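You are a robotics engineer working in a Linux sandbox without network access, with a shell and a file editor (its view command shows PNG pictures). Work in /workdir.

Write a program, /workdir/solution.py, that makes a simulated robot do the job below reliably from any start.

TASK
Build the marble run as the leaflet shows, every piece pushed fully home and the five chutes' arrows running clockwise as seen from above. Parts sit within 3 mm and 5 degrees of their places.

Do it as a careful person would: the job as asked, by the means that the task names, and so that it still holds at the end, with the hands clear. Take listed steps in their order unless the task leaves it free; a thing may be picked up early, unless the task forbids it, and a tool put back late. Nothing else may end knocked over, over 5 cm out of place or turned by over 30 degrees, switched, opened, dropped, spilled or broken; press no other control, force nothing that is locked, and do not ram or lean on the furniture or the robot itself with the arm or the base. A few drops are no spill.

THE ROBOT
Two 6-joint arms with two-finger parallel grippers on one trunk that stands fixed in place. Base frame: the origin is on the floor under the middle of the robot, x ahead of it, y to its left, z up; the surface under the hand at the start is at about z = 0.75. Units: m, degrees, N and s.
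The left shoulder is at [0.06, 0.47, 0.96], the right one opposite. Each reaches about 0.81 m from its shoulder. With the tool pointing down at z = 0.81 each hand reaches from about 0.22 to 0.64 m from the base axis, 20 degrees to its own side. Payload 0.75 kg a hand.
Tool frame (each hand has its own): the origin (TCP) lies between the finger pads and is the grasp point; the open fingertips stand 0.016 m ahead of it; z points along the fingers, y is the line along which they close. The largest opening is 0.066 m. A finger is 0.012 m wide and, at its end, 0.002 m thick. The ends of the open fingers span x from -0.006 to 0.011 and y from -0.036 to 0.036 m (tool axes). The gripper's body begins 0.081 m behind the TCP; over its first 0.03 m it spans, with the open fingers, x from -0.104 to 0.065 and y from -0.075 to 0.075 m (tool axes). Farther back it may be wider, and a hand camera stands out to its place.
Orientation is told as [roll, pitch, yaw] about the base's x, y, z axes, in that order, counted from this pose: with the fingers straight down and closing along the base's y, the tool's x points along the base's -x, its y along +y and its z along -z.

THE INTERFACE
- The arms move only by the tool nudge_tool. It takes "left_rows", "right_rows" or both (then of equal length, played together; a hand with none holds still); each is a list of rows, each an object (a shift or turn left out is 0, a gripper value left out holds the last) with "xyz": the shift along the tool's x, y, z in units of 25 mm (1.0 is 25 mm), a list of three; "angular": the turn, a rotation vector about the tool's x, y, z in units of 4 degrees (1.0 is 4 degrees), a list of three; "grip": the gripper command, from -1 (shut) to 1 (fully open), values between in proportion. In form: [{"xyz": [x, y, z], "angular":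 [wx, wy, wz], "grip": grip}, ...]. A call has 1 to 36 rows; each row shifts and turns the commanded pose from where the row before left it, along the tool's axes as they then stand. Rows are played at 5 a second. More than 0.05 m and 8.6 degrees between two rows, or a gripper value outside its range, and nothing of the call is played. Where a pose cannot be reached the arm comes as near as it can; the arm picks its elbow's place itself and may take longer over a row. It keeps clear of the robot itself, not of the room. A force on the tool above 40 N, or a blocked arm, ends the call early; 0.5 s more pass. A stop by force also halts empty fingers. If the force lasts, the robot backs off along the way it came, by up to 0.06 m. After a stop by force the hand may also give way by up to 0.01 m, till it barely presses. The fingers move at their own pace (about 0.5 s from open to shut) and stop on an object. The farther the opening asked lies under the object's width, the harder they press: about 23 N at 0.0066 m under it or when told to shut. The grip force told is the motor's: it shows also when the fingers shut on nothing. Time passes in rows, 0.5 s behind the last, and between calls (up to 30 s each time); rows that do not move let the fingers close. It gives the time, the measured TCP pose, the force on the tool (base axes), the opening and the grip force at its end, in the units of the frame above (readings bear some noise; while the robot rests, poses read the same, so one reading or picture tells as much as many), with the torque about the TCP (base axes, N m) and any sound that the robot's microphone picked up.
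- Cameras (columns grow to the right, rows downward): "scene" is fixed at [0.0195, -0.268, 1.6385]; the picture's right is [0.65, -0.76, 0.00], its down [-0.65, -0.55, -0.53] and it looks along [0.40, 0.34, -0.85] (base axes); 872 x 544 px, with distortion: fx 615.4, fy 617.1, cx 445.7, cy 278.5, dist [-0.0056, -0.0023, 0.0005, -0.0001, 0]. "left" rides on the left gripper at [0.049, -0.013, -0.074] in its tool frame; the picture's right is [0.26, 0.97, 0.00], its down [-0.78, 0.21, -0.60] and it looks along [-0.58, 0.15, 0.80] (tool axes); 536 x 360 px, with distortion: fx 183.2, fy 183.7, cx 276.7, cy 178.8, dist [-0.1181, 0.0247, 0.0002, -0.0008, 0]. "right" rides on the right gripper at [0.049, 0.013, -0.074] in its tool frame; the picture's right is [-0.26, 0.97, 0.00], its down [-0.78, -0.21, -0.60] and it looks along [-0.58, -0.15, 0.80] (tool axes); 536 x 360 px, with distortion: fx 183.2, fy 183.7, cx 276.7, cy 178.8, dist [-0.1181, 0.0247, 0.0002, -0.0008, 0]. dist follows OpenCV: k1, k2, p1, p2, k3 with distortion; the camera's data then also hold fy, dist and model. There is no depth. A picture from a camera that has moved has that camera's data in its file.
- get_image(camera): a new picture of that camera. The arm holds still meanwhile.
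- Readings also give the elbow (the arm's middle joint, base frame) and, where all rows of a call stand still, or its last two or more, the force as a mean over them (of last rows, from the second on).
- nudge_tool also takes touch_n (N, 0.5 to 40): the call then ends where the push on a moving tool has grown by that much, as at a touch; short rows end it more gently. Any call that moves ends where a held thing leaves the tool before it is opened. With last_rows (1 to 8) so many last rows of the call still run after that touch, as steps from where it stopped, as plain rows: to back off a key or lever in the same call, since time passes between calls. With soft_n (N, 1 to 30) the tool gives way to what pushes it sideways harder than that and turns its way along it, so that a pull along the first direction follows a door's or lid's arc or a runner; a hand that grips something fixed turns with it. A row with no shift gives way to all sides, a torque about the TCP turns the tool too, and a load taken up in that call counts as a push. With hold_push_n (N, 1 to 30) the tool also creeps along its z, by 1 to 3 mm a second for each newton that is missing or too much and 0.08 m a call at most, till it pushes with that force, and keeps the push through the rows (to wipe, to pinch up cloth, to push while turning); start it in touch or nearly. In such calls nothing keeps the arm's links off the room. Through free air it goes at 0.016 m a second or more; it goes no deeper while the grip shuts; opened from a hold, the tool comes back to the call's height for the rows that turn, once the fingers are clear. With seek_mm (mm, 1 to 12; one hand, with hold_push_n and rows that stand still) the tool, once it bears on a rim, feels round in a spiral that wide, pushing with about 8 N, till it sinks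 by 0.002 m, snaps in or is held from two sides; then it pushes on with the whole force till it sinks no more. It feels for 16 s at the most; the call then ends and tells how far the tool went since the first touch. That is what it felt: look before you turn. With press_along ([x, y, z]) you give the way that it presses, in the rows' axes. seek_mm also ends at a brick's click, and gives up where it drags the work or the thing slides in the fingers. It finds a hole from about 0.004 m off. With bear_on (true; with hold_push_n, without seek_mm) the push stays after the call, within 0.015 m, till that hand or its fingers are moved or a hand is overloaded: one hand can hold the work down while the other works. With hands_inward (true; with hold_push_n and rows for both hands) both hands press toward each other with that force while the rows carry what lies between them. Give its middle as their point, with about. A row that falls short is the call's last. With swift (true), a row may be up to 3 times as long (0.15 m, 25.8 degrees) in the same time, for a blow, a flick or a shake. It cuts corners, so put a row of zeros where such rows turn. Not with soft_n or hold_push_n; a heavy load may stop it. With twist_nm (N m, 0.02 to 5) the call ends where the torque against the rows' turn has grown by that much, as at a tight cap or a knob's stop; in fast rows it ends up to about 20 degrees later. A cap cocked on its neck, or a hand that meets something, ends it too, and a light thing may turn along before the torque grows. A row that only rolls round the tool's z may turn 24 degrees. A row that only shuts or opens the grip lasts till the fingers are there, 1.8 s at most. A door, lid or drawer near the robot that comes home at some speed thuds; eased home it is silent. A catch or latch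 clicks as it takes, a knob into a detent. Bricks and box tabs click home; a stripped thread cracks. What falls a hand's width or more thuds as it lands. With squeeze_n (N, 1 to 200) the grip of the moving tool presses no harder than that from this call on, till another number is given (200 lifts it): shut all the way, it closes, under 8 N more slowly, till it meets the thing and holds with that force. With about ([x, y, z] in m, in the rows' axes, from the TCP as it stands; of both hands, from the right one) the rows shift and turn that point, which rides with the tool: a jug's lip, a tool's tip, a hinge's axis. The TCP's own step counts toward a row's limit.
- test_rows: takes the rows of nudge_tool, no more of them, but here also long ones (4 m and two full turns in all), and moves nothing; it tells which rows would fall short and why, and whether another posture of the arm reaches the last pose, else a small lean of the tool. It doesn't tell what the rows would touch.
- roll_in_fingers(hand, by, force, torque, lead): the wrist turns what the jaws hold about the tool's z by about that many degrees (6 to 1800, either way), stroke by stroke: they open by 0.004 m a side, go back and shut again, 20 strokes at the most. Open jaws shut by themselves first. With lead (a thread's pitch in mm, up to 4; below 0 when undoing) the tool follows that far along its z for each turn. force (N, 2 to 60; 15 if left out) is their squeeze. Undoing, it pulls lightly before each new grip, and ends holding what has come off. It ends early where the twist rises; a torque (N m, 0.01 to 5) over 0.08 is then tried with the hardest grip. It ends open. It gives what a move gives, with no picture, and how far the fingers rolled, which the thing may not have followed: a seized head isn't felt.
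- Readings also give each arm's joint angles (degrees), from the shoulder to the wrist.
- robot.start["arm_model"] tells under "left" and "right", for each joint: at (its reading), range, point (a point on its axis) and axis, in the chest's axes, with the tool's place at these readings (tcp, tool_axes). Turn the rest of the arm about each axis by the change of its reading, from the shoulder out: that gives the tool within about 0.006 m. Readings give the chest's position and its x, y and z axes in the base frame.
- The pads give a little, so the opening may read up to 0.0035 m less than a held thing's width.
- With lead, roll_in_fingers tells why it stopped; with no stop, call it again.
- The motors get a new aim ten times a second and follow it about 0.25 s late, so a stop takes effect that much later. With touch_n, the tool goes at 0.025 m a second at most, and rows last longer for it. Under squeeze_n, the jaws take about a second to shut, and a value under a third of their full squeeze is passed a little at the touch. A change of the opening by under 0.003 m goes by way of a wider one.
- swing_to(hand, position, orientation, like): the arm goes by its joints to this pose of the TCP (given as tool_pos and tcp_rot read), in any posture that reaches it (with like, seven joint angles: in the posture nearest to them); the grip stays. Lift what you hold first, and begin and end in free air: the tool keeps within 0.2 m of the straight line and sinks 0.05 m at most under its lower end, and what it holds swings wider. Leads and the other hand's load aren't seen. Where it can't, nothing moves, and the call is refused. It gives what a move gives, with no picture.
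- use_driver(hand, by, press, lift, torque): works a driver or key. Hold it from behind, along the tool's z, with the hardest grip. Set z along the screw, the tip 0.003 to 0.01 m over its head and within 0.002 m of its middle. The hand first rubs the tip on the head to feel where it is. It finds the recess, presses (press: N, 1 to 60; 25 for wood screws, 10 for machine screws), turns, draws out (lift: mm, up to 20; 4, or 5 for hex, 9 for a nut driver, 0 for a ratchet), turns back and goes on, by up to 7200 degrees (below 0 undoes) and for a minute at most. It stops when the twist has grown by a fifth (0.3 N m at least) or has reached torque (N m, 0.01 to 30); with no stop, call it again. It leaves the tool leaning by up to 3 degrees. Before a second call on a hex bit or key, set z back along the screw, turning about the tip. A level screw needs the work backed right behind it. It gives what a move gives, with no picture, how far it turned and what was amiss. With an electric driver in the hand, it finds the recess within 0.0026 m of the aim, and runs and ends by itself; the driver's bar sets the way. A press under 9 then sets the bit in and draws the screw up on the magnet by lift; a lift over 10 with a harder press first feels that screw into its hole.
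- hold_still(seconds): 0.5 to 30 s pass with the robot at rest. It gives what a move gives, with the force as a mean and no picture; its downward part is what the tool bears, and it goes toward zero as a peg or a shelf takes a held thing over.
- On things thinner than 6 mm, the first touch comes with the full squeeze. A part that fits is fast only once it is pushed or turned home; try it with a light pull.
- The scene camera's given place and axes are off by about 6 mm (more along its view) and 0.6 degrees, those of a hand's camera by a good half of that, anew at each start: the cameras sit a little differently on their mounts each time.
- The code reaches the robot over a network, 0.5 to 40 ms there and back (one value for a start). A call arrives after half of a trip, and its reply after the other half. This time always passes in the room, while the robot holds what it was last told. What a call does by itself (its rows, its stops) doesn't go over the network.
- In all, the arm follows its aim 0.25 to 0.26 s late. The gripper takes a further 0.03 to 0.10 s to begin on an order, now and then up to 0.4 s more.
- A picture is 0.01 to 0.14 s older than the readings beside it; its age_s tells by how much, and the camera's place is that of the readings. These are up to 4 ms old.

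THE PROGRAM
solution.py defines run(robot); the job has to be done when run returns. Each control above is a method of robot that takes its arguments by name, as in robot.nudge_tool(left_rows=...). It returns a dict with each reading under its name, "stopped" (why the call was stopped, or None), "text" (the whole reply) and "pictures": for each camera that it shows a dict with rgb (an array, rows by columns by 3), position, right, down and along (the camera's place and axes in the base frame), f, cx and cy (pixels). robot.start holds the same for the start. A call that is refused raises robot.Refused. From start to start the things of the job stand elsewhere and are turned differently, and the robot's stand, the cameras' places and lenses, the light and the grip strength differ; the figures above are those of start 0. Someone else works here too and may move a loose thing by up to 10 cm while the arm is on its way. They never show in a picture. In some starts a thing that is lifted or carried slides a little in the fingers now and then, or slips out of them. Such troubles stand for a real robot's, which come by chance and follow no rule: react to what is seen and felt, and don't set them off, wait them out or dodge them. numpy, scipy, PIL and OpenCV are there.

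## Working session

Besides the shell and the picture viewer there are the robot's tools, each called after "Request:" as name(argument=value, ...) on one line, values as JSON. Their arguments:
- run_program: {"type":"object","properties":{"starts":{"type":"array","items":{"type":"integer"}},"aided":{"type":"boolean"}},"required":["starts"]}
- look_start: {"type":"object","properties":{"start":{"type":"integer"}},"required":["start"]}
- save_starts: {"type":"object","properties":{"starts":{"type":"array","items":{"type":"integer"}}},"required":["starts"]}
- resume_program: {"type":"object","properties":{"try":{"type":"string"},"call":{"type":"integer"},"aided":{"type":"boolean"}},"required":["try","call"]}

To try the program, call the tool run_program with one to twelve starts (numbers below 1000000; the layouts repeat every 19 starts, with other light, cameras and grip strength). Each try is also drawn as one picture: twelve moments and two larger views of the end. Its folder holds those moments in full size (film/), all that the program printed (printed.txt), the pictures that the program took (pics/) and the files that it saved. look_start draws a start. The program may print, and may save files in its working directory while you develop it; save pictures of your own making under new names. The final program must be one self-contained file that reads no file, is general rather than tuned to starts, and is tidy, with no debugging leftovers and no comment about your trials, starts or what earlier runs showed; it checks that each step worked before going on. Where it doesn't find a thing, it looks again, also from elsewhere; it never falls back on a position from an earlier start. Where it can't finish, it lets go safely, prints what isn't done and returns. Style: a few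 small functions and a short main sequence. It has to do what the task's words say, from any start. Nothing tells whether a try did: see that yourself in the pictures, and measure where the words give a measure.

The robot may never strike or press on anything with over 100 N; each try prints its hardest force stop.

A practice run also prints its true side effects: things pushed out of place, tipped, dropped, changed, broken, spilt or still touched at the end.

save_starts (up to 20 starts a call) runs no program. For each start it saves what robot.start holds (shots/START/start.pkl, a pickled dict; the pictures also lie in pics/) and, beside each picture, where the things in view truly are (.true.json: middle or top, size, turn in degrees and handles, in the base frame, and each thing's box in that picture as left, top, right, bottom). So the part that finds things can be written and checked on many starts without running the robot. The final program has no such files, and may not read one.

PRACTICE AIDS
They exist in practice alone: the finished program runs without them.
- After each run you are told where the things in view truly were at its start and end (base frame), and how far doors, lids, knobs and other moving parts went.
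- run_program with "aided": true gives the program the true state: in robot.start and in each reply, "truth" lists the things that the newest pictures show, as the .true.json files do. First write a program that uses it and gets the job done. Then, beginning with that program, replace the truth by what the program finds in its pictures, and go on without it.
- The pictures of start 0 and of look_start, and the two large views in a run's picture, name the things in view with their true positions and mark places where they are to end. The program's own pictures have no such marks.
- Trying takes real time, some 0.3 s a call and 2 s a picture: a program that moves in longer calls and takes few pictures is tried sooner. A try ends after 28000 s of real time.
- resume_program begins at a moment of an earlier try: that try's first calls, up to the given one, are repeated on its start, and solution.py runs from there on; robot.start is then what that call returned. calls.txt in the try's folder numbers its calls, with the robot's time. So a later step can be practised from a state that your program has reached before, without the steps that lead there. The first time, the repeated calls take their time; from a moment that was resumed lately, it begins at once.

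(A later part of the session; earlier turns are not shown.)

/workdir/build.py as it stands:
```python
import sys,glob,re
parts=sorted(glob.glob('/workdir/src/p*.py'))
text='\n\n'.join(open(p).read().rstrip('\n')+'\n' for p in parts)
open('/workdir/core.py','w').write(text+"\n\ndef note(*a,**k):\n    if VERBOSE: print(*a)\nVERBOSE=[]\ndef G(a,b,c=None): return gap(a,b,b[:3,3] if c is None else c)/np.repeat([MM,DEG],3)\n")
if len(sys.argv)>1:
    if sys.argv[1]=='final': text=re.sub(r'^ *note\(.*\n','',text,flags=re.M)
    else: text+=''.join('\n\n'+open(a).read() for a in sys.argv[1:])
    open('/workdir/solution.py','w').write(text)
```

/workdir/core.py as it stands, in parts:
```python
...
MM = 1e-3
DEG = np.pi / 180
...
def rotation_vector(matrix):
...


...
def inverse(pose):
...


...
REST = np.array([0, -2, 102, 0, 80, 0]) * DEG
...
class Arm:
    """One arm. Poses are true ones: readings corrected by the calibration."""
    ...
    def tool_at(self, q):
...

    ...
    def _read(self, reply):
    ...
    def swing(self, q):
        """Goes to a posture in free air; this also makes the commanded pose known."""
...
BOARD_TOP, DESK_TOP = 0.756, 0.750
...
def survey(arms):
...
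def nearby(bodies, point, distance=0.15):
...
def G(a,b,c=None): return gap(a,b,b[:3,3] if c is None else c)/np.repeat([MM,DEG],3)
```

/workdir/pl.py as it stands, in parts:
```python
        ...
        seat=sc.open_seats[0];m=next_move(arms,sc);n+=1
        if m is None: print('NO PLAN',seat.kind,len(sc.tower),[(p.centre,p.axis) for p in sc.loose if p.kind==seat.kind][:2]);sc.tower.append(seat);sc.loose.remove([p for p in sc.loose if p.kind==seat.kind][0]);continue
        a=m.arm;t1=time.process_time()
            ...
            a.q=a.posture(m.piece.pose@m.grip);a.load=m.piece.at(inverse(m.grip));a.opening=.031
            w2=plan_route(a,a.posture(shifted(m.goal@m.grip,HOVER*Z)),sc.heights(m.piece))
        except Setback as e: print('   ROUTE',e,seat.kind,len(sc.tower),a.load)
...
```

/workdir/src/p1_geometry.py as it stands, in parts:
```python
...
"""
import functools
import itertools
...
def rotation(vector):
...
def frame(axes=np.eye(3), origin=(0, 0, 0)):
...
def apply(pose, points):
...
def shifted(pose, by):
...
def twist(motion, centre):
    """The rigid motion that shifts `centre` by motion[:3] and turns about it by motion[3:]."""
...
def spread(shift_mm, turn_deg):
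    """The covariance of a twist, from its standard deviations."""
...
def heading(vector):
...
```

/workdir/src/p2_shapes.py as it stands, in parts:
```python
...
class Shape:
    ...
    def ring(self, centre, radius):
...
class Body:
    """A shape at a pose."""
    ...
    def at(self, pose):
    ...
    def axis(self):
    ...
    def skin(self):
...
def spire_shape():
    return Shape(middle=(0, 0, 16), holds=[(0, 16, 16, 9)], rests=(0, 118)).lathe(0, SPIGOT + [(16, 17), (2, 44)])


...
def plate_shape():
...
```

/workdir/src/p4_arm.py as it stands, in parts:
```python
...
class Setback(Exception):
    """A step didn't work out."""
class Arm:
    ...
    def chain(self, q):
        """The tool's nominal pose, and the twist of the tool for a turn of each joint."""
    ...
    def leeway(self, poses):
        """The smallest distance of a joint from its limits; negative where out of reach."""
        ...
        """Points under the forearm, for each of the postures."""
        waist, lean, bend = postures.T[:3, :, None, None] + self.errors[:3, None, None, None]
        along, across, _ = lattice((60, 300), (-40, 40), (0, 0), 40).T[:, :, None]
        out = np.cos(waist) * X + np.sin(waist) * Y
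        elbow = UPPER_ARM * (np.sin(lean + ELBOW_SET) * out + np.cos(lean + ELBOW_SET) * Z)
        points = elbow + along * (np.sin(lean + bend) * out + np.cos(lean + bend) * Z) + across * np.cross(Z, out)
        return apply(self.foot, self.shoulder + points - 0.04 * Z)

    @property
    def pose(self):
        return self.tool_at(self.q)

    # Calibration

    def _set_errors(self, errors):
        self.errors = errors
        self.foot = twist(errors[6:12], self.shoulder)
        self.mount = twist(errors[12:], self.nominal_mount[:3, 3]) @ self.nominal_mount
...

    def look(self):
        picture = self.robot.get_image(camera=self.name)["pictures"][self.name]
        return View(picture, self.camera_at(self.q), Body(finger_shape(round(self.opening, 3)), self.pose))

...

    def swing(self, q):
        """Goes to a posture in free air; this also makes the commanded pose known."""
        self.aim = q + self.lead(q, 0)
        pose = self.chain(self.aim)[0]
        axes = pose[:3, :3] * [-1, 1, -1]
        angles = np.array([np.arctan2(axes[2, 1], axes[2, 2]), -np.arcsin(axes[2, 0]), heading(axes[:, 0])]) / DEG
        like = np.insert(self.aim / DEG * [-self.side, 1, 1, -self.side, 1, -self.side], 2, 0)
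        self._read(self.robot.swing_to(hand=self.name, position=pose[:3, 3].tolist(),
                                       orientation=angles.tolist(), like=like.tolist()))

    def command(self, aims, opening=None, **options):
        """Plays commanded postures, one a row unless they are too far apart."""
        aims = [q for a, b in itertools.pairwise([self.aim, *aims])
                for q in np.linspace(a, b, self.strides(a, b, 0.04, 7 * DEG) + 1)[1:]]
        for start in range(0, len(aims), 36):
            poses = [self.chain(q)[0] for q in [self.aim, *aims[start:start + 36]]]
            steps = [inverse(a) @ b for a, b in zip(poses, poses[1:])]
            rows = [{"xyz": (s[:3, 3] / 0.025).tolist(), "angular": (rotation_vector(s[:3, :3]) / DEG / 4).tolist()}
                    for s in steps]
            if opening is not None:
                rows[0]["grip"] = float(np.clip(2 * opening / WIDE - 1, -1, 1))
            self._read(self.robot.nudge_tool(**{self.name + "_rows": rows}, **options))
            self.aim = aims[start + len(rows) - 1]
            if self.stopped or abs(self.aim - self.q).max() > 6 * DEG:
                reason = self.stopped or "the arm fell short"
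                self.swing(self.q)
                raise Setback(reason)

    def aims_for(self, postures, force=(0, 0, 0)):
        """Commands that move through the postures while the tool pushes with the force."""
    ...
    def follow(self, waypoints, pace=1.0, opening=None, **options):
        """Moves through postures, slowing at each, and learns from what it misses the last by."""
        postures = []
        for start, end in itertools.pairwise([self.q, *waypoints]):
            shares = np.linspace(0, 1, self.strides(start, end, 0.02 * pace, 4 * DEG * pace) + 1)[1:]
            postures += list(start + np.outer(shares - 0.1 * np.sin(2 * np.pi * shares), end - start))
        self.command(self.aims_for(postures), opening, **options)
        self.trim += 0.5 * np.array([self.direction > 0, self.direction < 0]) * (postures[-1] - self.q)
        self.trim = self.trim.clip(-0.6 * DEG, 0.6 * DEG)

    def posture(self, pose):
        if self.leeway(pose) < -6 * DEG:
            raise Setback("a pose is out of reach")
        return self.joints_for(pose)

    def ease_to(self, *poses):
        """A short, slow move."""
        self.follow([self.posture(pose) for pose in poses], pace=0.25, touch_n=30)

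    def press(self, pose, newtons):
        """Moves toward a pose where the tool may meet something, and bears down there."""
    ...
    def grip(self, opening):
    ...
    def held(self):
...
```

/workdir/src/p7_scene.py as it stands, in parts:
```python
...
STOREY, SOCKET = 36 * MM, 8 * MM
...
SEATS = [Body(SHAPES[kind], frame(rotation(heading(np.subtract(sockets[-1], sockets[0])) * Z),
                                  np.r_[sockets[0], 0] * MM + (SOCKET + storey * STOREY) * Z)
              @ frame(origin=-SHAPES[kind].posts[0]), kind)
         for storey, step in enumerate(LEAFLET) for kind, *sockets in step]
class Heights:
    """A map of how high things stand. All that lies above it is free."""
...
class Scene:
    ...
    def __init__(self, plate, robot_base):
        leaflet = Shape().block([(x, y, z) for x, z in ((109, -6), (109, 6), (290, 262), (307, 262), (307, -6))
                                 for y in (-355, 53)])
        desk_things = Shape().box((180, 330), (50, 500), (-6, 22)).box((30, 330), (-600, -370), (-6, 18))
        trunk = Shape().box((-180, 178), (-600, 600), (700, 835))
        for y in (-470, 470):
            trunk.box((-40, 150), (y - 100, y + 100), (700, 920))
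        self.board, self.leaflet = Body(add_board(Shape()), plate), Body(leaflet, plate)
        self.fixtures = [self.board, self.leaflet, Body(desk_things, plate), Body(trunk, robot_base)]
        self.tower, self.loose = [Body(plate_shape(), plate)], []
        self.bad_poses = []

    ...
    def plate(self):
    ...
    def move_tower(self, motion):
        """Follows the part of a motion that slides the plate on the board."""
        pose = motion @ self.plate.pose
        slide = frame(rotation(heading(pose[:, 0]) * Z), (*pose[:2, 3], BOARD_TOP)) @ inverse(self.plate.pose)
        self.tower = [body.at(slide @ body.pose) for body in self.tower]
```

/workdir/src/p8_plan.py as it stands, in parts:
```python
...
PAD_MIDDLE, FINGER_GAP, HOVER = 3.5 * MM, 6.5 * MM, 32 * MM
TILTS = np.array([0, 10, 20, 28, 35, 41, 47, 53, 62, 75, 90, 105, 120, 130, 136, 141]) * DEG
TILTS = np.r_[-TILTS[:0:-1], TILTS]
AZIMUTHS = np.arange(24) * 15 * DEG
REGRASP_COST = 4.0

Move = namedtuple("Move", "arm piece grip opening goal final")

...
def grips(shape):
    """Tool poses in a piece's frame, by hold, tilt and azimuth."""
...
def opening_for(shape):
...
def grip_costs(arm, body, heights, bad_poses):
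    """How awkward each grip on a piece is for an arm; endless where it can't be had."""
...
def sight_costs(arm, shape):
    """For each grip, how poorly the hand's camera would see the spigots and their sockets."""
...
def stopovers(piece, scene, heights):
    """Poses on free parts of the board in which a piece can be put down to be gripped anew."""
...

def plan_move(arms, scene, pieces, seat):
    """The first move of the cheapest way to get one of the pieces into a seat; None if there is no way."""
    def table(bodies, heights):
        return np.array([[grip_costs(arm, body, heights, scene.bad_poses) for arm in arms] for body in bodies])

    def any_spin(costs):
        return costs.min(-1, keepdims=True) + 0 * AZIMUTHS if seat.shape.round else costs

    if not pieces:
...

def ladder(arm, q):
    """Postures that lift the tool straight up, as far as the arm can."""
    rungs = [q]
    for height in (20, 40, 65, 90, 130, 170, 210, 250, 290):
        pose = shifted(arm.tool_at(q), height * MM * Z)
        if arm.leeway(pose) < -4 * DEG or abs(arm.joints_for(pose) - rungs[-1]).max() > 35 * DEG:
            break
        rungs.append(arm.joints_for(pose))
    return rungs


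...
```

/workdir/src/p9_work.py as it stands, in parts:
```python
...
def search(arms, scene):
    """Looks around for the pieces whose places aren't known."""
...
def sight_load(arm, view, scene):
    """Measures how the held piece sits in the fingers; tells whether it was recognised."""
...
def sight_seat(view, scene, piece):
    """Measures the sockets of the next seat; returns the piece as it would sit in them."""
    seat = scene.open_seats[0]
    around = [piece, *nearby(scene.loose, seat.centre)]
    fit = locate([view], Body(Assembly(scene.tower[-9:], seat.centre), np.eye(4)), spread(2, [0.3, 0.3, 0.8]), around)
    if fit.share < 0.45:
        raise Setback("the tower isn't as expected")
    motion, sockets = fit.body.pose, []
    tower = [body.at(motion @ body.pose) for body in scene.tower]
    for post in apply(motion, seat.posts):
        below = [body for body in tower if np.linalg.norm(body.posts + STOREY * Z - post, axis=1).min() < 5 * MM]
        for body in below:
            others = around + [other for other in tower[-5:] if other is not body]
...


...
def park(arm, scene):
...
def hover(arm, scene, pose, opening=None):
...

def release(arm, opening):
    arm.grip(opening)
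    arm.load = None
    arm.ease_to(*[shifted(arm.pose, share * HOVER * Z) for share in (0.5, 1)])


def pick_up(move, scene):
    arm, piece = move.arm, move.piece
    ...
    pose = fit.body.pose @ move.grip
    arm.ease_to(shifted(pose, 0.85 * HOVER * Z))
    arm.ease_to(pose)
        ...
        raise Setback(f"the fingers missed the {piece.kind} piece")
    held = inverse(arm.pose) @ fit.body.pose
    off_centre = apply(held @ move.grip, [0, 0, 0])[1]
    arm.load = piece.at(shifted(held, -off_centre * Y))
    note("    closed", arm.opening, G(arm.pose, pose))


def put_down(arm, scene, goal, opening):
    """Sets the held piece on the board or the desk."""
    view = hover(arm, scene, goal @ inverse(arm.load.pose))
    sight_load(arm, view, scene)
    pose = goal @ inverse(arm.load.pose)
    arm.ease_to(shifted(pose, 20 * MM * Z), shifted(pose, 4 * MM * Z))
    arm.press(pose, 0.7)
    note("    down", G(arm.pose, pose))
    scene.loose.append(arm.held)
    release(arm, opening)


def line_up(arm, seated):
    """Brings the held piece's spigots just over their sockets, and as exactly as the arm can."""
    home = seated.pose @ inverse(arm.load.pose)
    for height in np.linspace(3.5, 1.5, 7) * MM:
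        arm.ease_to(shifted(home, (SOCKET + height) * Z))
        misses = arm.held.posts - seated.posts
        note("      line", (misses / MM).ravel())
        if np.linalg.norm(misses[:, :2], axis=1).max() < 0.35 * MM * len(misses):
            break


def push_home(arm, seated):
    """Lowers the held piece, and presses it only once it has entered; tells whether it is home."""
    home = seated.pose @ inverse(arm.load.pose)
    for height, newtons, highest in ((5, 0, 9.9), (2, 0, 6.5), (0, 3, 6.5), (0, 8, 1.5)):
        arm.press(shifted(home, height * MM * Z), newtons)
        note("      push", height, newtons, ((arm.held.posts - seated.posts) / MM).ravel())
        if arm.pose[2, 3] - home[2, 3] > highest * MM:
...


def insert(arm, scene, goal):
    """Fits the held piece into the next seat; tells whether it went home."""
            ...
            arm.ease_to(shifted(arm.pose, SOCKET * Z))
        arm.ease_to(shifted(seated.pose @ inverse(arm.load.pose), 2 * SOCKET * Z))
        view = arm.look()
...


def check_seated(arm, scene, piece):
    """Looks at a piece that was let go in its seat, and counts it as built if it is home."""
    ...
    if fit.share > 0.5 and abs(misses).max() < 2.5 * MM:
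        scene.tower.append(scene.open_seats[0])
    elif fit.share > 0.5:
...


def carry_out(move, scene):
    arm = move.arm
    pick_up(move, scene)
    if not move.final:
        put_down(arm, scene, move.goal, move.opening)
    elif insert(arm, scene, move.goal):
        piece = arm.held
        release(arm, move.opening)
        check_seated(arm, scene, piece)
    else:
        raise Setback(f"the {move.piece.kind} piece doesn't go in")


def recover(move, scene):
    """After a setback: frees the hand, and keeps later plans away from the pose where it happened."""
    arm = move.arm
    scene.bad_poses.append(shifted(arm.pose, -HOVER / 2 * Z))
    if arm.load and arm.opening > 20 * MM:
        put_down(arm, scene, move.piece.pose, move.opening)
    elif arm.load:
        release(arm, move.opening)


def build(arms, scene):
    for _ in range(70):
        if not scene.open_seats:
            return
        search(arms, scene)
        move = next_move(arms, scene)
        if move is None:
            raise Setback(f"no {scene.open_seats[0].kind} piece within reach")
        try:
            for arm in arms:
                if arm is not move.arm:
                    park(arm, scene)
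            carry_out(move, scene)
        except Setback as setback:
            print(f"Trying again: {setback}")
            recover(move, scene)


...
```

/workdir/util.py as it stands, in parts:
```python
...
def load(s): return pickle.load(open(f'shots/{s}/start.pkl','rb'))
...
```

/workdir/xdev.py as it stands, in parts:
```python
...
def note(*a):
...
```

Request:
run_program(starts=[0,5], aided=true)

```text
start 0: the program ran to its end; ended at 372 s after 235 calls; force stops 0; side effects: none; picture: runs/015_start0/film.png
truly, at the start (base frame, m): finish dish middle [0.387, 0.129, 0.778], turned -87.0 degrees; blue chute middle [0.522, 0.275, 0.778], turned -175.0 degrees; red chute middle [0.375, -0.055, 0.778], turned 93.0 degrees; yellow chute middle [0.45, 0.385, 0.778], turned 88.0 degrees; purple chute middle [0.515, 0.39, 0.778], turned -92.0 degrees; orange chute middle [0.347, 0.281, 0.778], turned 85.0 degrees; column tube middle [0.585, -0.114, 0.778], turned -174.0 degrees; column tube middle [0.58, -0.063, 0.778], turned -90.0 degrees; column tube middle [0.576, -0.164, 0.778], turned 97.0 degrees; column tube middle [0.479, -0.152, 0.778], turned 91.0 degrees; column tube middle [0.336, -0.16, 0.778], turned -40.0 degrees; column tube middle [0.287, 0.061, 0.765], turned -95.0 degrees; column tube middle [0.302, -0.092, 0.772], turned 35.0 degrees; column tube middle [0.529, -0.073, 0.778], turned 1.0 degrees; column tube middle [0.642, 0.305, 0.772], turned -71.0 degrees; column tube middle [0.375, 0.434, 0.778], turned -73.0 degrees
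truly, at the end (base frame, m): finish dish middle [0.387, 0.129, 0.778], turned -87.0 degrees; blue chute middle [0.522, 0.275, 0.778], turned -175.0 degrees; red chute middle [0.375, -0.055, 0.778], turned 93.0 degrees; yellow chute middle [0.45, 0.385, 0.778], turned 88.0 degrees; purple chute middle [0.515, 0.39, 0.778], turned -92.0 degrees; orange chute middle [0.347, 0.281, 0.778], turned 85.0 degrees; column tube middle [0.585, -0.114, 0.778], turned -174.0 degrees; column tube middle [0.58, -0.063, 0.778], turned -90.0 degrees; column tube middle [0.576, -0.164, 0.778], turned 97.0 degrees; column tube middle [0.479, -0.152, 0.778], turned 91.0 degrees; column tube middle [0.336, -0.16, 0.778], turned -40.0 degrees; column tube middle [0.287, 0.061, 0.765], turned -95.0 degrees; column tube middle [0.302, -0.092, 0.772], turned 35.0 degrees; column tube middle [0.529, -0.073, 0.778], turned 1.0 degrees; column tube middle [0.642, 0.305, 0.772], turned -71.0 degrees; column tube middle [0.375, 0.434, 0.778], turned -73.0 degrees
touch [0.19, -0.07, -0.02, 0.01, 0.02, 0.03] [0.44, 0.6, 0.95, 0.17, 0.14, 0.13]
touch_notrim [0.5, -0.28, -0.46, 0.03, 0.04, -0.04] [0.79, 0.77, 1.87, 0.17, 0.2, 0.1]
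plain [0.81, 0.03, 0.57, 0.01, -0.04, -0.05] [0.62, 0.43, 0.89, 0.12, 0.09, 0.1]
tiny.3 [-2.59, 1.13, 3.04, 0.46, 0.65, 0.02] [1.16, 1.03, 2.0, 0.14, 0.26, 0.13]
tiny.15 [-1.89, 0.29, 2.78, -0.16, 0.21, 0.11] [1.12, 0.97, 2.26, 0.46, 0.46, 0.15]
tail [-1.69, 1.91, 5.41, -0.44, -0.12, 0.08] [0.74, 0.76, 1.7, 0.21, 0.2, 0.12]
touchtail [-1.69, 1.93, 7.3, -0.47, -0.24, 0.07] [0.5, 0.8, 1.18, 0.17, 0.15, 0.14]
swing [0.01, -0.09, 0.08, -0.04, 0.01, -0.03] [0.51, 0.5, 0.77, 0.11, 0.12, 0.11]

start 5: the program ran to its end; ended at 316 s after 229 calls; force stops 0; side effects: none; picture: runs/015_start5/film.png
truly, at the start (base frame, m): finish dish middle [0.387, 0.029, 0.778], turned -87.0 degrees; blue chute middle [0.662, 0.184, 0.772], turned 91.0 degrees; red chute middle [0.349, -0.096, 0.775], turned -34.0 degrees; yellow chute middle [0.45, 0.285, 0.778], turned 88.0 degrees; purple chute middle [0.515, 0.29, 0.778], turned -92.0 degrees; orange chute middle [0.381, 0.362, 0.775], turned -88.0 degrees; column tube middle [0.58, -0.1, 0.778], turned -90.0 degrees; column tube middle [0.58, -0.163, 0.778], turned -90.0 degrees; column tube middle [0.53, -0.203, 0.778], turned 19.0 degrees; column tube middle [0.271, -0.177, 0.765], turned 89.0 degrees; column tube middle [0.52, -0.121, 0.778], turned -151.0 degrees; column tube middle [0.502, -0.252, 0.778], turned 93.0 degrees; column tube middle [0.464, -0.109, 0.778], turned 100.0 degrees; column tube middle [0.416, -0.191, 0.778], turned -60.0 degrees; column tube middle [0.537, 0.149, 0.778], turned 98.0 degrees; column tube middle [0.31, 0.076, 0.772], turned 154.0 degrees
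truly, at the end (base frame, m): finish dish middle [0.387, 0.029, 0.778], turned -87.0 degrees; blue chute middle [0.662, 0.184, 0.772], turned 91.0 degrees; red chute middle [0.349, -0.096, 0.775], turned -34.0 degrees; yellow chute middle [0.45, 0.285, 0.778], turned 88.0 degrees; purple chute middle [0.515, 0.29, 0.778], turned -92.0 degrees; orange chute middle [0.381, 0.362, 0.775], turned -88.0 degrees; column tube middle [0.58, -0.1, 0.778], turned -90.0 degrees; column tube middle [0.58, -0.163, 0.778], turned -90.0 degrees; column tube middle [0.53, -0.203, 0.778], turned 19.0 degrees; column tube middle [0.271, -0.177, 0.765], turned 89.0 degrees; column tube middle [0.52, -0.121, 0.778], turned -151.0 degrees; column tube middle [0.502, -0.252, 0.778], turned 93.0 degrees; column tube middle [0.464, -0.109, 0.778], turned 100.0 degrees; column tube middle [0.416, -0.191, 0.778], turned -60.0 degrees; column tube middle [0.537, 0.149, 0.778], turned 98.0 degrees; column tube middle [0.31, 0.076, 0.772], turned 154.0 degrees
touch [-0.15, -0.09, -0.11, -0.02, -0.01, -0.06] [0.72, 0.82, 1.09, 0.17, 0.14, 0.14]
touch_notrim [0.37, -0.15, 0.85, 0.01, -0.07, -0.1] [0.7, 0.63, 1.24, 0.15, 0.18, 0.1]
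plain [0.22, 0.13, 0.66, 0.07, -0.07, -0.06] [0.69, 0.64, 1.22, 0.12, 0.14, 0.14]
tiny.3 [-1.51, 1.12, 4.78, 0.34, 0.2, 0.03] [0.76, 1.0, 2.3, 0.16, 0.2, 0.17]
tiny.15 [-2.13, 1.61, 6.17, 0.42, 0.06, -0.3] [0.77, 0.59, 1.21, 0.19, 0.15, 0.15]
tail [-3.23, 1.33, 7.37, 0.37, -0.11, -0.27] [0.97, 1.1, 1.57, 0.15, 0.2, 0.11]
touchtail [-3.27, 1.87, 8.99, 0.43, -0.18, -0.27] [0.54, 0.39, 1.49, 0.09, 0.14, 0.13]
swing [-0.15, -0.23, -0.54, 0.08, -0.03, -0.08] [0.53, 0.46, 1.0, 0.14, 0.15, 0.12]
```

```bash
cd /workdir; export OMP_NUM_THREADS=1; cat > t2.py <<'E'
from dv import *
from util import load
import sys
class R: start=load(0)
a=Arm(R,'left');L=pickle.load(open('runs/015_start0/e.pkl','rb'));last=None
for i,(name,q0,q,aim,q1,d) in enumerate(L):
    if name in sys.argv[1:] and i%20<10: print(name,'want',(q-q0)/DEG,'daim',(aim-last)/DEG if i%5 else '','miss',(q1-q)/DEG,G(a.tool_at(q1),a.tool_at(q))[:3])
    last=aim
E
python t2.py plain tiny.3 tail swing
```

```text
plain want [-0.2   0.    0.65  0.11 -1.02 -0.33] daim  miss [ 0.1   0.34 -0.7  -0.1   0.5   0.19] [ 1.5  -0.29  0.31]
plain want [-0.1  -0.25  0.84  0.1  -0.73 -0.18] daim [ 0.   -1.73  0.14 -0.   -0.23  0.01] miss [ 0.05  0.21 -0.58  0.22  0.49 -0.1 ] [1.41 0.19 0.8 ]
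plain want [-0.05 -0.16  0.68 -0.23 -0.64  0.1 ] daim [ 0.    0.06  0.09 -0.16 -0.15  0.2 ] miss [ 0.01  0.12 -0.52  0.22  0.47 -0.12] [ 1.04 -0.03  1.4 ]
plain want [-0.01 -0.09  0.57 -0.22 -0.54  0.12] daim [ 0.    0.03  0.05 -0.   -0.08  0.  ] miss [-0.02  0.12 -0.54  0.21  0.48 -0.13] [ 0.82 -0.3   1.51]
plain want [ 0.02 -0.09  0.58 -0.21 -0.56  0.13] daim [ 0.    0.03  0.05 -0.   -0.08  0.  ] miss [-0.03  0.05 -0.44  0.22  0.38 -0.14] [ 0.7  -0.39  1.79]
plain want [-0.23  0.11  0.61  0.12 -0.53 -0.3 ] daim  miss [ 0.19  0.15 -0.34 -0.11 -0.01  0.18] [2.22 0.29 0.69]
plain want [-0.19 -0.06  0.48  0.1  -0.22 -0.18] daim [ 0.   -1.73  0.14 -0.   -0.23  0.01] miss [-0.09  0.06 -0.39  0.31  0.26 -0.33] [ 0.51 -0.7   1.51]
plain want [ 0.09 -0.    0.48 -0.31 -0.42  0.34] daim [ 0.26  0.06  0.09 -0.16 -0.15  0.2 ] miss [ 0.07 -0.02 -0.41  0.12  0.29  0.08] [1.4  0.1  2.51]
plain want [-0.07  0.05  0.46 -0.12 -0.37 -0.08] daim [-0.26  1.85  0.05 -0.   -0.08 -0.2 ] miss [ 0.09 -0.02 -0.1  -0.17  0.05  0.3 ] [0.63 0.18 0.79]
plain want [-0.09  0.05  0.15  0.17 -0.13 -0.3 ] daim [ 0.    0.03  0.05  0.16 -0.08  0.  ] miss [ 0.09  0.09 -0.15 -0.17  0.11  0.3 ] [ 0.53  0.19 -0.1 ]
tiny.3 want [-0.14 -0.15  1.05  0.21 -0.76 -0.29] daim  miss [-0.11  0.11 -1.18  0.31  1.45 -0.3 ] [ 0.2  -0.69  4.4 ]
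tiny.3 want [ 0.11 -0.02  1.32 -0.32 -1.68  0.3 ] daim [ 0.26  0.09  0.14 -0.16 -0.23  0.21] miss [ 0.02 -0.01 -1.39 -0.08  1.55  0.03] [ 0.9  -1.    6.92]
tiny.3 want [-0.02  0.07  1.48  0.08 -1.71 -0.03] daim [ 0.    1.88  0.09  0.16 -0.15  0.  ] miss [ 0.11 -0.2   0.13 -0.2   0.82  0.31] [-1.69  2.49 -0.09]
tiny.3 want [-0.11  0.23 -0.08  0.19 -0.9  -0.31] daim [-0.26  0.03 -0.51 -0.   -0.08 -0.2 ] miss [-0.04 -0.23  0.06 -0.19  1.3   0.05] [-3.6   2.1   0.01]
tiny.3 want [ 0.04  0.26 -0.01  0.19 -1.37 -0.05] daim [ 0.    0.03  0.05 -0.   -0.08  0.  ] miss [-0.05 -0.26 -0.37 -0.19  1.58  0.05] [-2.89  1.3   2.71]
tiny.3 want [ 0.04  0.14  1.77  0.   -2.45  0.31] daim  miss [-0.05 -0.04 -0.5  -0.    1.49 -0.34] [-2.11  1.21  1.32]
tiny.3 want [ 0.05  0.12  0.64  0.   -1.71  0.35] daim [ 0.    0.09  0.14 -0.   -0.23  0.01] miss [-0.04 -0.15 -0.22 -0.04  1.47 -0.33] [-2.91  1.91  0.7 ]
tiny.3 want [ 0.04  0.21  0.32  0.03 -1.62  0.34] daim [ 0.    0.06  0.09 -0.   -0.15  0.  ] miss [-0.03 -0.19 -0.14 -0.09  1.39 -0.31] [-3.    1.99  0.7 ]
tiny.3 want [ 0.03  0.22  0.18  0.09 -1.47  0.31] daim [ 0.    0.03  0.05  0.16 -0.08  0.  ] miss [-0.03 -0.2  -0.16 -0.09  1.43 -0.31] [-3.    2.    0.89]
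tiny.3 want [ 0.03  0.23  0.21  0.08 -1.51  0.31] daim [ 0.    0.03  0.05 -0.   -0.08  0.  ] miss [-0.03 -0.23 -0.19 -0.07  1.51 -0.22] [-2.99  2.09  1.29]
tail want [-0.2   1.3  -0.86  0.29 -0.37 -0.21] daim  miss [ 0.21 -1.11  0.9  -0.4  -0.47  0.2 ] [-0.4   2.01  6.5 ]
tail want [-0.21  1.19 -0.76  0.4   0.24 -0.2 ] daim [ 0.    0.09  0.14 -0.    0.07  0.01] miss [ 0.22 -1.16  1.   -0.39 -0.56  0.21] [-0.39  2.2   6.51]
tail want [-0.22  1.22 -0.9   0.39  0.4  -0.2 ] daim [ 0.    0.06  0.09 -0.   -0.15  0.  ] miss [ 0.22 -1.21  0.98 -0.39 -0.51  0.2 ] [-0.4   2.2   7.11]
tail want [-0.22  1.24 -0.93  0.39  0.44 -0.2 ] daim [ 0.    0.03  0.05 -0.   -0.08  0.  ] miss [ 0.18 -1.22  0.98 -0.4  -0.49  0.19] [-0.67  1.99  7.2 ]
tail want [-0.18  1.25 -0.93  0.4   0.41 -0.19] daim [ 0.    0.03  0.05 -0.   -0.08  0.  ] miss [ 0.18 -1.24  0.99 -0.4  -0.45  0.19] [-0.78  2.09  7.3 ]
tail want [-0.    1.02 -0.33  0.21  0.42  0.01] daim  miss [-0.03 -1.03  0.85 -0.21 -0.45 -0.02] [-1.68  0.5   6.  ]
tail want [ 0.03  1.12 -0.7   0.21  0.23  0.02] daim [ 0.    0.09  0.14 -0.   -0.23  0.01] miss [-0.02 -1.09  0.87 -0.2  -0.31 -0.02] [-2.    0.91  6.2 ]
tail want [ 0.02  1.15 -0.78  0.2   0.16  0.03] daim [ 0.    0.06  0.09 -0.   -0.15  0.  ] miss [-0.02 -1.14  0.89 -0.2  -0.36 -0.02] [-1.89  0.81  6.7 ]
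tail want [ 0.02  1.17 -0.84  0.2   0.28  0.03] daim [ 0.    0.03  0.05 -0.   -0.08  0.  ] miss [-0.02 -1.15  0.98 -0.2  -0.49 -0.02] [-1.88  0.8   6.51]
tail want [ 0.02  1.18 -0.93  0.2   0.41  0.03] daim [ 0.    0.03  0.05 -0.   -0.08  0.  ] miss [-0.03 -1.17  0.99 -0.2  -0.42 -0.03] [-2.1   0.92  6.5 ]
swing want [-0.3   1.6  -0.08  0.41 -0.32 -0.42] daim  miss [ 0.09 -0.06  0.09 -0.22 -0.3  -0.01] [ 0.68 -0.09  0.51]
swing want [-0.09  0.15  0.05  0.22  0.07  0.01] daim [ 0.    0.09  0.71 -0.    0.07  0.01] miss [-0.03 -0.   -0.04  0.19  0.06 -0.31] [0.09 0.1  0.2 ]
swing want [ 0.03  0.06  0.14 -0.19 -0.21  0.31] daim [ 0.    0.06  0.09 -0.16 -0.45  0.2 ] miss [-0.02 -0.04  0.08 -0.11 -0.16  0.27] [-0.21 -0.5   0.2 ]
swing want [ 0.02  0.07 -0.03  0.11  0.08 -0.27] daim [ 0.    0.03  0.05  0.16  0.22 -0.2 ] miss [-0.03 -0.05  0.05 -0.11 -0.09  0.27] [-0.3 -0.5  0.4]
swing want [ 0.03  0.08  0.    0.11  0.02 -0.27] daim [ 0.    0.03  0.05 -0.   -0.08  0.  ] miss [-0.04 -0.05  0.03 -0.11 -0.03  0.26] [-0.49 -0.5   0.31]
swing want [ 0.07  0.39  0.15  0.02 -0.36  0.11] daim  miss [-0.03  0.14 -0.09 -0.09  0.1   0.02] [-0.41 -0.4  -0.99]
swing want [ 0.03 -0.05  0.23  0.08 -0.33 -0.02] daim [ 0.   -1.72  0.14  0.16 -0.23  0.01] miss [-0.02  0.01 -0.15 -0.    0.05 -0.  ] [ 0.2  -0.49  0.8 ]
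swing want [ 0.02  0.05  0.24  0.   -0.21  0.01] daim [ 0.    1.87  0.1  -0.   -0.15  0.  ] miss [ 0.07 -0.02 -0.1  -0.09 -0.17  0.21] [ 1.09 -0.3   1.2 ]
swing want [-0.07  0.05  0.15  0.09  0.09 -0.21] daim [-0.26  0.03  0.05 -0.    0.22 -0.2 ] miss [ 0.08 -0.05  0.06 -0.08 -0.19  0.21] [0.69 0.19 0.41]
swing want [-0.08  0.08 -0.01  0.08  0.12 -0.21] daim [ 0.    0.03  0.05 -0.   -0.08  0.  ] miss [ 0.07 -0.06  0.07 -0.08 -0.13  0.21] [0.48 0.31 0.4 ]
```

```bash
cd /workdir; cat > x5.py <<'E'
def run(robot):
    np.set_printoptions(precision=2)
    a=Arm(robot,'left');b=Arm(robot,'right');b.swing(REST);a.swing(REST)
    def go(n,y=0,w=0):
        p=a.pose;a._read(robot.nudge_tool(left_rows=[dict(xyz=[0,y/25,0],angular=[0,0,w/4])]*n));d=inverse(p)@a.pose;return round(d[1,3]/MM,2),round(rotation_vector(d[:3,:3])[2]/DEG,2)
    go(2,-5,2)
    for n,y,w in ((36,-.1,.016),(36,-.2,.032),(36,-.35,.056),(36,-.6,.096),(36,-1.1,.176),(1,-.2,.03),(1,-.2,.03),(1,-.2,.03),(1,-.2,.03),(1,-.2,.03),(1,-1,.2),(1,-1,.2),(1,-1,.2),(1,-1,.2),(1,-1,.2),(1,-4,1),(1,-4,1),(1,-4,1),(1,-4,1),(1,-4,1)):
        print(n,(round(n*y,2),round(n*w,2)),go(n,y,w))
E
python build.py x5.py
```

```text
(no output)
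```

Request:
run_program(starts=[0], aided=true)

```text
start 0: the program ran to its end; ended at 54 s after 23 calls; force stops 0; side effects: none; picture: runs/016_start0/film.png
truly, at the start (base frame, m): finish dish middle [0.387, 0.129, 0.778], turned -87.0 degrees; blue chute middle [0.522, 0.275, 0.778], turned -175.0 degrees; red chute middle [0.375, -0.055, 0.778], turned 93.0 degrees; yellow chute middle [0.45, 0.385, 0.778], turned 88.0 degrees; purple chute middle [0.515, 0.39, 0.778], turned -92.0 degrees; orange chute middle [0.347, 0.281, 0.778], turned 85.0 degrees; column tube middle [0.585, -0.114, 0.778], turned -174.0 degrees; column tube middle [0.58, -0.063, 0.778], turned -90.0 degrees; column tube middle [0.576, -0.164, 0.778], turned 97.0 degrees; column tube middle [0.479, -0.152, 0.778], turned 91.0 degrees; column tube middle [0.336, -0.16, 0.778], turned -40.0 degrees; column tube middle [0.287, 0.061, 0.765], turned -95.0 degrees; column tube middle [0.302, -0.092, 0.772], turned 35.0 degrees; column tube middle [0.529, -0.073, 0.778], turned 1.0 degrees; column tube middle [0.642, 0.305, 0.772], turned -71.0 degrees; column tube middle [0.375, 0.434, 0.778], turned -73.0 degrees
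truly, at the end (base frame, m): finish dish middle [0.387, 0.129, 0.778], turned -87.0 degrees; blue chute middle [0.522, 0.275, 0.778], turned -175.0 degrees; red chute middle [0.375, -0.055, 0.778], turned 93.0 degrees; yellow chute middle [0.45, 0.385, 0.778], turned 88.0 degrees; purple chute middle [0.515, 0.39, 0.778], turned -92.0 degrees; orange chute middle [0.347, 0.281, 0.778], turned 85.0 degrees; column tube middle [0.585, -0.114, 0.778], turned -174.0 degrees; column tube middle [0.58, -0.063, 0.778], turned -90.0 degrees; column tube middle [0.576, -0.164, 0.778], turned 97.0 degrees; column tube middle [0.479, -0.152, 0.778], turned 91.0 degrees; column tube middle [0.336, -0.16, 0.778], turned -40.0 degrees; column tube middle [0.287, 0.061, 0.765], turned -95.0 degrees; column tube middle [0.302, -0.092, 0.772], turned 35.0 degrees; column tube middle [0.529, -0.073, 0.778], turned 1.0 degrees; column tube middle [0.642, 0.305, 0.772], turned -71.0 degrees; column tube middle [0.375, 0.434, 0.778], turned -73.0 degrees
36 (-3.6, 0.58) (np.float64(-3.41), np.float64(0.92))
36 (-7.2, 1.15) (np.float64(-6.86), np.float64(1.01))
36 (-12.6, 2.02) (np.float64(-11.67), np.float64(2.17))
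36 (-21.6, 3.46) (np.float64(-21.27), np.float64(3.56))
36 (-39.6, 6.34) (np.float64(-39.14), np.float64(6.56))
1 (-0.2, 0.03) (np.float64(-0.12), np.float64(0.01))
1 (-0.2, 0.03) (np.float64(-0.0), np.float64(-0.0))
1 (-0.2, 0.03) (np.float64(-0.03), np.float64(0.0))
1 (-0.2, 0.03) (np.float64(0.0), np.float64(0.0))
1 (-0.2, 0.03) (np.float64(-0.72), np.float64(0.11))
1 (-1, 0.2) (np.float64(-1.89), np.float64(0.17))
1 (-1, 0.2) (np.float64(-0.9), np.float64(0.25))
1 (-1, 0.2) (np.float64(-0.85), np.float64(0.17))
1 (-1, 0.2) (np.float64(-2.14), np.float64(0.41))
1 (-1, 0.2) (np.float64(-0.23), np.float64(0.09))
1 (-4, 1) (np.float64(-3.83), np.float64(0.87))
1 (-4, 1) (np.float64(-3.99), np.float64(1.07))
1 (-4, 1) (np.float64(-3.32), np.float64(0.83))
1 (-4, 1) (np.float64(-4.96), np.float64(1.21))
1 (-4, 1) (np.float64(-3.98), np.float64(0.88))
```

```bash
cd /workdir; export OMP_NUM_THREADS=1; python - <<'E'
def edit(p,*pairs):
    s=open(p).read()
    for a,b in pairs:
        if isinstance(a,tuple): i=s.index(a[0]);j=s.index(a[1],i) if a[1] else len(s);s=s[:i]+b+s[j:]
        else: assert a in s,a;s=s.replace(a,b)
    open(p,'w').write(s)
import inspect;open('ed.py','w').write('''def edit(p,*pairs):
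    import glob;p=glob.glob('/workdir/src/'+p+'*')[0] if p[0]=='p' and len(p)==2 else p
    s=open(p).read()
    for a,b in pairs:
        if isinstance(a,tuple): i=s.index(a[0]);j=s.index(a[1],i) if a[1] else len(s);s=s[:i]+b+s[j:]
        else: assert a in s,a;s=s.replace(a,b)
    open(p,'w').write(s)
''')
edit('src/p2_shapes.py',("(0, 16, 16, 9)","(0, 17, 16, 9)"))
edit('src/p4_arm.py',
 (("    def swing(self","        pose = self.chain(self.aim)[0]"),'''    def swing(self, q):
        """Goes to a posture in free air; this also makes the commanded pose known."""
        self.aim = self.aims_for([q])[0]
'''),
 ('"""Moves through postures, slowing at each, and learns from what it misses the last by."""','"""Moves through postures, slowing at each."""'),
 (("        self.trim += 0.5","    def posture("),"\n"),
 ("    def ease_to(self, *poses):",'''    def settle(self, pose):
        """Goes to a pose close by in free air, and learns from what it misses it by."""
        q = self.posture(pose)
        self.swing(q)
        self.trim += 0.25 * np.array([self.direction > 0, self.direction < 0]) * (q - self.q)
        self.trim = self.trim.clip(-0.4 * DEG, 0.4 * DEG)

    def ease_to(self, *poses):'''),
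 ('''        self._read(self.robot.swing_to(hand=self.name, position=pose[:3, 3].tolist(),
                                       orientation=angles.tolist(), like=like.tolist()))
''','''        self._call(self.robot.swing_to, hand=self.name, position=pose[:3, 3].tolist(),
                   orientation=angles.tolist(), like=like.tolist())
'''),
 ('self._read(self.robot.nudge_tool(**{self.name + "_rows": rows}, **options))','self._call(self.robot.nudge_tool, **{self.name + "_rows": rows}, **options)'),
 ("    def look(self):",'''    def _call(self, control, **arguments):
        try:
            self._read(control(**arguments))
        except self.robot.Refused as refusal:
            raise Setback(refusal) from refusal

    def look(self):'''))
edit('src/p7_scene.py',
 (("        self.tower, self.loose =","    @property\n    def missing"),'''        self.built, self.loose, self.bad_poses = [], [], []
        self.plate = Body(plate_shape(), plate)

    @staticmethod
    @functools.lru_cache(40)
    def placed(seat, plate):
        return seat.at(plate.pose @ seat.pose)

    @property
    def tower(self):
        return [self.plate] + [self.placed(seat, self.plate) for seat in SEATS if seat in self.built]

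    @property
    def open_seats(self):
        return [self.placed(seat, self.plate) for seat in SEATS if seat not in self.built]

    def fill_next_seat(self):
        self.built.append(next(seat for seat in SEATS if seat not in self.built))

'''),
 (("        slide = frame(",None),'''        self.plate = self.plate.at(frame(rotation(heading(pose[:, 0]) * Z), (*pose[:2, 3], BOARD_TOP)))
'''))
edit('src/p8_plan.py',
 ('Move = namedtuple("Move", "arm piece grip opening goal final")','Move = namedtuple("Move", "arm piece grip opening goal tool final")'),
 (("def plan_move(","def ladder("),'''def picks(pieces, scene):
    """The poses in which pieces can be taken: a lying tube also askew, for the fingers to square it."""
    heights = scene.heights()
    for piece in pieces:
        yield piece, piece, heights
        if piece.kind == "tube" and abs(piece.axis[2]) < 0.3:
            for angle in (-22 * DEG, 22 * DEG):
                yield piece, piece.at(twist(np.r_[0, 0, 0, angle * Z], piece.centre) @ piece.pose), scene.heights(piece)


def plan_move(arms, scene, pieces, ends, seated=True):
    """The first move of the cheapest way to bring one of the pieces to one of the ends; None if there is none.

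    Tables of costs run by place, arm, hold, tilt and azimuth.
    """
    def table(bodies, heights):
        return np.array([[grip_costs(arm, body, heights, scene.bad_poses) for arm in arms] for body in bodies])

    def any_spin(costs):
        return costs.min(-1, keepdims=True) + 0 * AZIMUTHS if shape.round else costs

    starts = [(piece, taken, table([taken], heights) + 4 * (taken is not piece)) for piece, taken, heights in picks(pieces, scene)]
    if not ends or all(np.isinf(costs.min()) for *_, costs in starts):
        return None
    shape, picking, goals = ends[0].shape, np.vstack([costs for *_, costs in starts]), list(ends)
    heights = scene.heights(without=pieces[0] if len(pieces) == 1 else None)
    onward = ending = table(ends, heights) + seated * np.array([sight_costs(arm, shape) for arm in arms])
    for regrasps in range(3):
        if (picking + any_spin(onward.min(0))).min() < (regrasps + 1.2) * REGRASP_COST + picking.min() + ending.min():
            break
        if not regrasps:
            goals += stopovers(min(pieces, key=lambda piece: piece.axis[2]), scene, heights)
            between = (table(goals, heights).T + [1 - goal.axis[2] for goal in goals]).T[len(ends):]
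        rest = (between + any_spin(onward.min(0))).min((1, 2, 3, 4), keepdims=True)
        onward = np.vstack([ending, between + rest + REGRASP_COST])
    totals = picking + any_spin(onward.min(0))
    if np.isinf(totals.min()):
        return None
    start, arm, hold, tilt, azimuth = np.unravel_index(totals.argmin(), totals.shape)
    (piece, taken, _), ring = starts[start], grips(shape)[hold, tilt]
    goal = any_spin(onward)[:, arm, hold, tilt, azimuth].argmin()
    tool = goals[goal].pose @ ring[onward[goal, arm, hold, tilt].argmin() if shape.round else azimuth]
    note("plan", piece.kind, arms[arm].name, "cost %.1f" % totals.min(), "pick %.1f" % picking[start, arm, hold, tilt, azimuth], "hold", hold, "tilt %.0f" % (TILTS[tilt] / DEG) + "s" * (taken is not piece), "az", azimuth * 15, "from", (piece.centre / MM).round(), "up %.1f" % piece.axis[2], *(["SEAT"] if goal == 0 and seated else ["to", (goals[goal].centre / MM).round(), "up %.1f" % goals[goal].axis[2]]))
    return Move(arms[arm], piece, inverse(piece.pose) @ taken.pose @ ring[azimuth],
                opening_for(shape) if taken is piece else 60 * MM, tool @ inverse(ring[azimuth]), tool, seated and goal == 0)


def plan_clearing(arms, scene, blocked):
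    """A move that takes a loose piece out of the way of the blocked ones; None if there is none."""
    for body in blocked:
        for piece in sorted(nearby(scene.loose, body.centre, 0.14), key=lambda p: np.linalg.norm(p.centre - body.centre)):
            if piece not in blocked:
                spots = [spot for spot in stopovers(piece, scene, scene.heights())
                         if not nearby([*blocked, scene.plate], spot.centre, 0.17)]
                if move := plan_move(arms, scene, [piece], spots, seated=False):
                    return move
    return None


def next_move(arms, scene):
    """The move toward the next seat. Pieces that the growing tower would hem in are used first."""
    seat, finished = scene.open_seats[0], Heights(scene.fixtures + scene.tower + scene.open_seats)
    pieces = [piece for piece in scene.loose if piece.kind == seat.kind]
    urgent = [piece for piece in pieces if min(grip_costs(arm, piece, finished, []).min() for arm in arms) > 4]
    return (plan_move(arms, scene, urgent, [seat]) or plan_clearing(arms, scene, urgent)
            or plan_move(arms, scene, pieces, [seat]) or plan_clearing(arms, scene, pieces and pieces + [seat]))


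'''))
edit('src/p9_work.py',
 ("spread(2, [0.3, 0.3, 0.8])","spread([2, 2, 0.6], [0.2, 0.2, 0.8])"),
 (("def release(","def pick_up"),'''def release(arm, opening):
    arm.grip(opening)
    arm.load = None
    arm.follow(ladder(arm, arm.q)[:3], pace=0.3)


'''),
 ("    arm.ease_to(shifted(pose, 0.85 * HOVER * Z))","    arm.settle(shifted(pose, 0.85 * HOVER * Z))"),
 (("    held = inverse(arm.pose) @ fit.body.pose","def push_home"),'''    held = inverse(arm.pose) @ fit.body.pose
    pinched = apply(held, move.grip[2, 3] * Z + min(piece.shape.posts, key=lambda post: abs(post[0] - move.grip[0, 3])))
    squaring = np.cross(held[:3, 2], held[:3, 2] * [1, 0, 1])
    arm.load = piece.at(twist(np.r_[-pinched * Y, squaring], pinched) @ held)
    note("    closed", arm.opening, G(arm.pose, pose))


def put_down(arm, scene, goal, tool):
    """Sets the held piece on the board or the desk, with the tool as planned if it can't be turned to suit."""
    sight_load(arm, hover(arm, scene, tool), scene)
    pose = goal @ inverse(arm.load.pose)
    if arm.leeway(pose) < -2 * DEG:
        pose = shifted(tool, (arm.load.at(goal).skin[:, 2].min() - apply(tool, arm.load.skin)[:, 2].min()) * Z)
    arm.settle(shifted(pose, 20 * MM * Z))
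    arm.ease_to(shifted(pose, 3 * MM * Z))
    for newtons in (0.7, 2, 3.5):
        if arm.pose[2, 3] > pose[2, 3] + 1 * MM:
            arm.press(pose, newtons)
    note("    down", G(arm.pose, pose))
    scene.loose.append(arm.held)
    release(arm, opening_for(arm.load.shape))


def line_up(arm, seated):
    """Brings the held piece's spigots just over their sockets."""
    home = seated.pose @ inverse(arm.load.pose)
    for height in (3.5, 2.5, 2, 1.5):
        arm.settle(shifted(home, (SOCKET + height * MM) * Z))
        misses = arm.held.posts - seated.posts
        note("      line", (misses / MM).ravel())
        if np.linalg.norm(misses[:, :2], axis=1).max() < 0.7 * MM:
            break


'''),
 ("(0, 8, 1.5)","(0, 6, 1.8)"),
 ("def insert(arm, scene, goal):","def insert(arm, scene, tool):"),
 ("    view = hover(arm, scene, goal @ inverse(arm.load.pose))\n    for attempt","    view = hover(arm, scene, tool)\n    for attempt"),
 ("        arm.ease_to(shifted(seated.pose @ inverse(arm.load.pose), 2 * SOCKET * Z))","        arm.settle(shifted(seated.pose @ inverse(arm.load.pose), 2 * SOCKET * Z))"),
 ("scene.tower.append(scene.open_seats[0])","scene.fill_next_seat()"),
 (("def carry_out(",None),'''def carry_out(move, scene):
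    arm = move.arm
    pick_up(move, scene)
    if not move.final:
        put_down(arm, scene, move.goal, move.tool)
    elif insert(arm, scene, move.tool):
        piece = arm.held
        release(arm, opening_for(piece.shape))
        check_seated(arm, scene, piece)
    else:
        raise Setback(f"the {move.piece.kind} piece doesn't go in")


def free_hand(move, scene):
    """After a setback, puts a piece that is still held back where it came from."""
    arm = move.arm
    for _ in range(3):
        with contextlib.suppress(Setback):
            if arm.load and arm.opening < 15 * MM:
                release(arm, move.opening)
            elif arm.load:
                put_down(arm, scene, move.piece.pose, move.piece.pose @ move.grip)


def build(arms, scene):
    for _ in range(4 * len(SEATS)):
        if not scene.open_seats:
            return
        search(arms, scene)
        move = next_move(arms, scene)
        if move is None or any(arm.load for arm in arms):
            raise Setback(f"found no way to fetch the next {scene.open_seats[0].kind} piece")
        try:
            park(arms[move.arm is arms[0]], scene)
            carry_out(move, scene)
        except Setback as setback:
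            print(f"Trying again: {setback}")
            scene.bad_poses.append(shifted(move.arm.pose, -HOVER / 2 * Z))
            free_hand(move, scene)
    raise Setback("too many setbacks")


def run(robot):
    arms, scene = [Arm(robot, "left"), Arm(robot, "right")], None
    try:
        for arm in arms:
            arm.swing(REST)
        scene = survey(arms)
        build(arms, scene)
        print("The marble run is built.")
    except Setback as setback:
        unbuilt = scene.open_seats if scene else SEATS
        print(f"Not finished: {setback}. Not in place: {', '.join(seat.kind for seat in unbuilt)}.")
    for arm in arms if scene else ():
        with contextlib.suppress(Setback):
            park(arm, scene)
'''))
edit('src/p1_geometry.py',("import functools","import contextlib\nimport functools"))
edit('pl.py',("sc.tower.append(seat)","sc.fill_next_seat()"),("m.goal@m.grip","m.tool"))
E
python build.py xdev.py; (python pl.py '012_start[24]' > d1.txt &  python pl.py '012_start1[14]' > d2.txt; wait); cat d1.txt d2.txt
```

```text
===== runs/012_start2 [ 0.53 -0.01  0.75]
tubL33.5/136s> tubL1.5/35 tubR0.6/28 disR2.5/35 tubR0.5/20 tubL1.1/35 tubR0.5/28 bluL4.7/20> bluR0.5/20 tubL1.6/35 redR0.5/20 tubR0.5/28 yelL3.6/35 tubR0.5/28 tubR0.9/35 purL4.5/0> purL0.5/28 tubL3.1/53 oraL1.7/28 spiR0.8/35 funR0.7/28
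moves 21 cpu 13 routes 2
===== runs/012_start4 [ 0.47 -0.06  0.75]
tubL17.9/120> tubR0.8/28 tubR0.3/20 disR1.4/20 tubR0.3/20 tubR0.6/28 tubR0.3/20 bluL4.9/10 tubR0.5/28 redR1.5/35 tubR0.3/20 yelL4.6/28> yelR0.3/20 tubR0.3/20 tubR0.6/20 purL0.7/28 tubL7.4/-90 oraL1.3/35 spiR0.5/28 funR3.9/35
moves 20 cpu 14 routes 3
===== runs/012_start11 [0.48 0.04 0.75]
tubL0.3/20 tubR0.7/28 disL1.5/10 tubL0.4/20 tubL1.1/35 tubR0.6/28 bluL0.5/20 tubR2.3/47 redR0.5/20 tubR0.6/28 yelL0.5/28 tubR0.8/35 tubR0.5/20 purL0.9/10 tubR0.8/35 oraL0.3/20 spiL14.0/136> spiL6.7/75 funL0.5/35
moves 19 cpu 9 routes 3
===== runs/012_start14 [0.48 0.04 0.76]
tubL0.3/20 tubR0.8/28 disL2.1/0 tubL0.4/20 tubL0.4/20 tubR0.6/28 bluL15.7/105> bluL7.7/53> bluL0.3/20 tubR2.3/47 redR0.5/20 tubR0.6/28 yelL0.5/20 tubR0.8/35 tubR0.5/20 purL0.3/20 tubR0.8/35 oraL22.8/-90> oraL6.9/62> oraL0.3/20 spiL0.5/28 funL7.5/75
moves 22 cpu 21 routes 3
```

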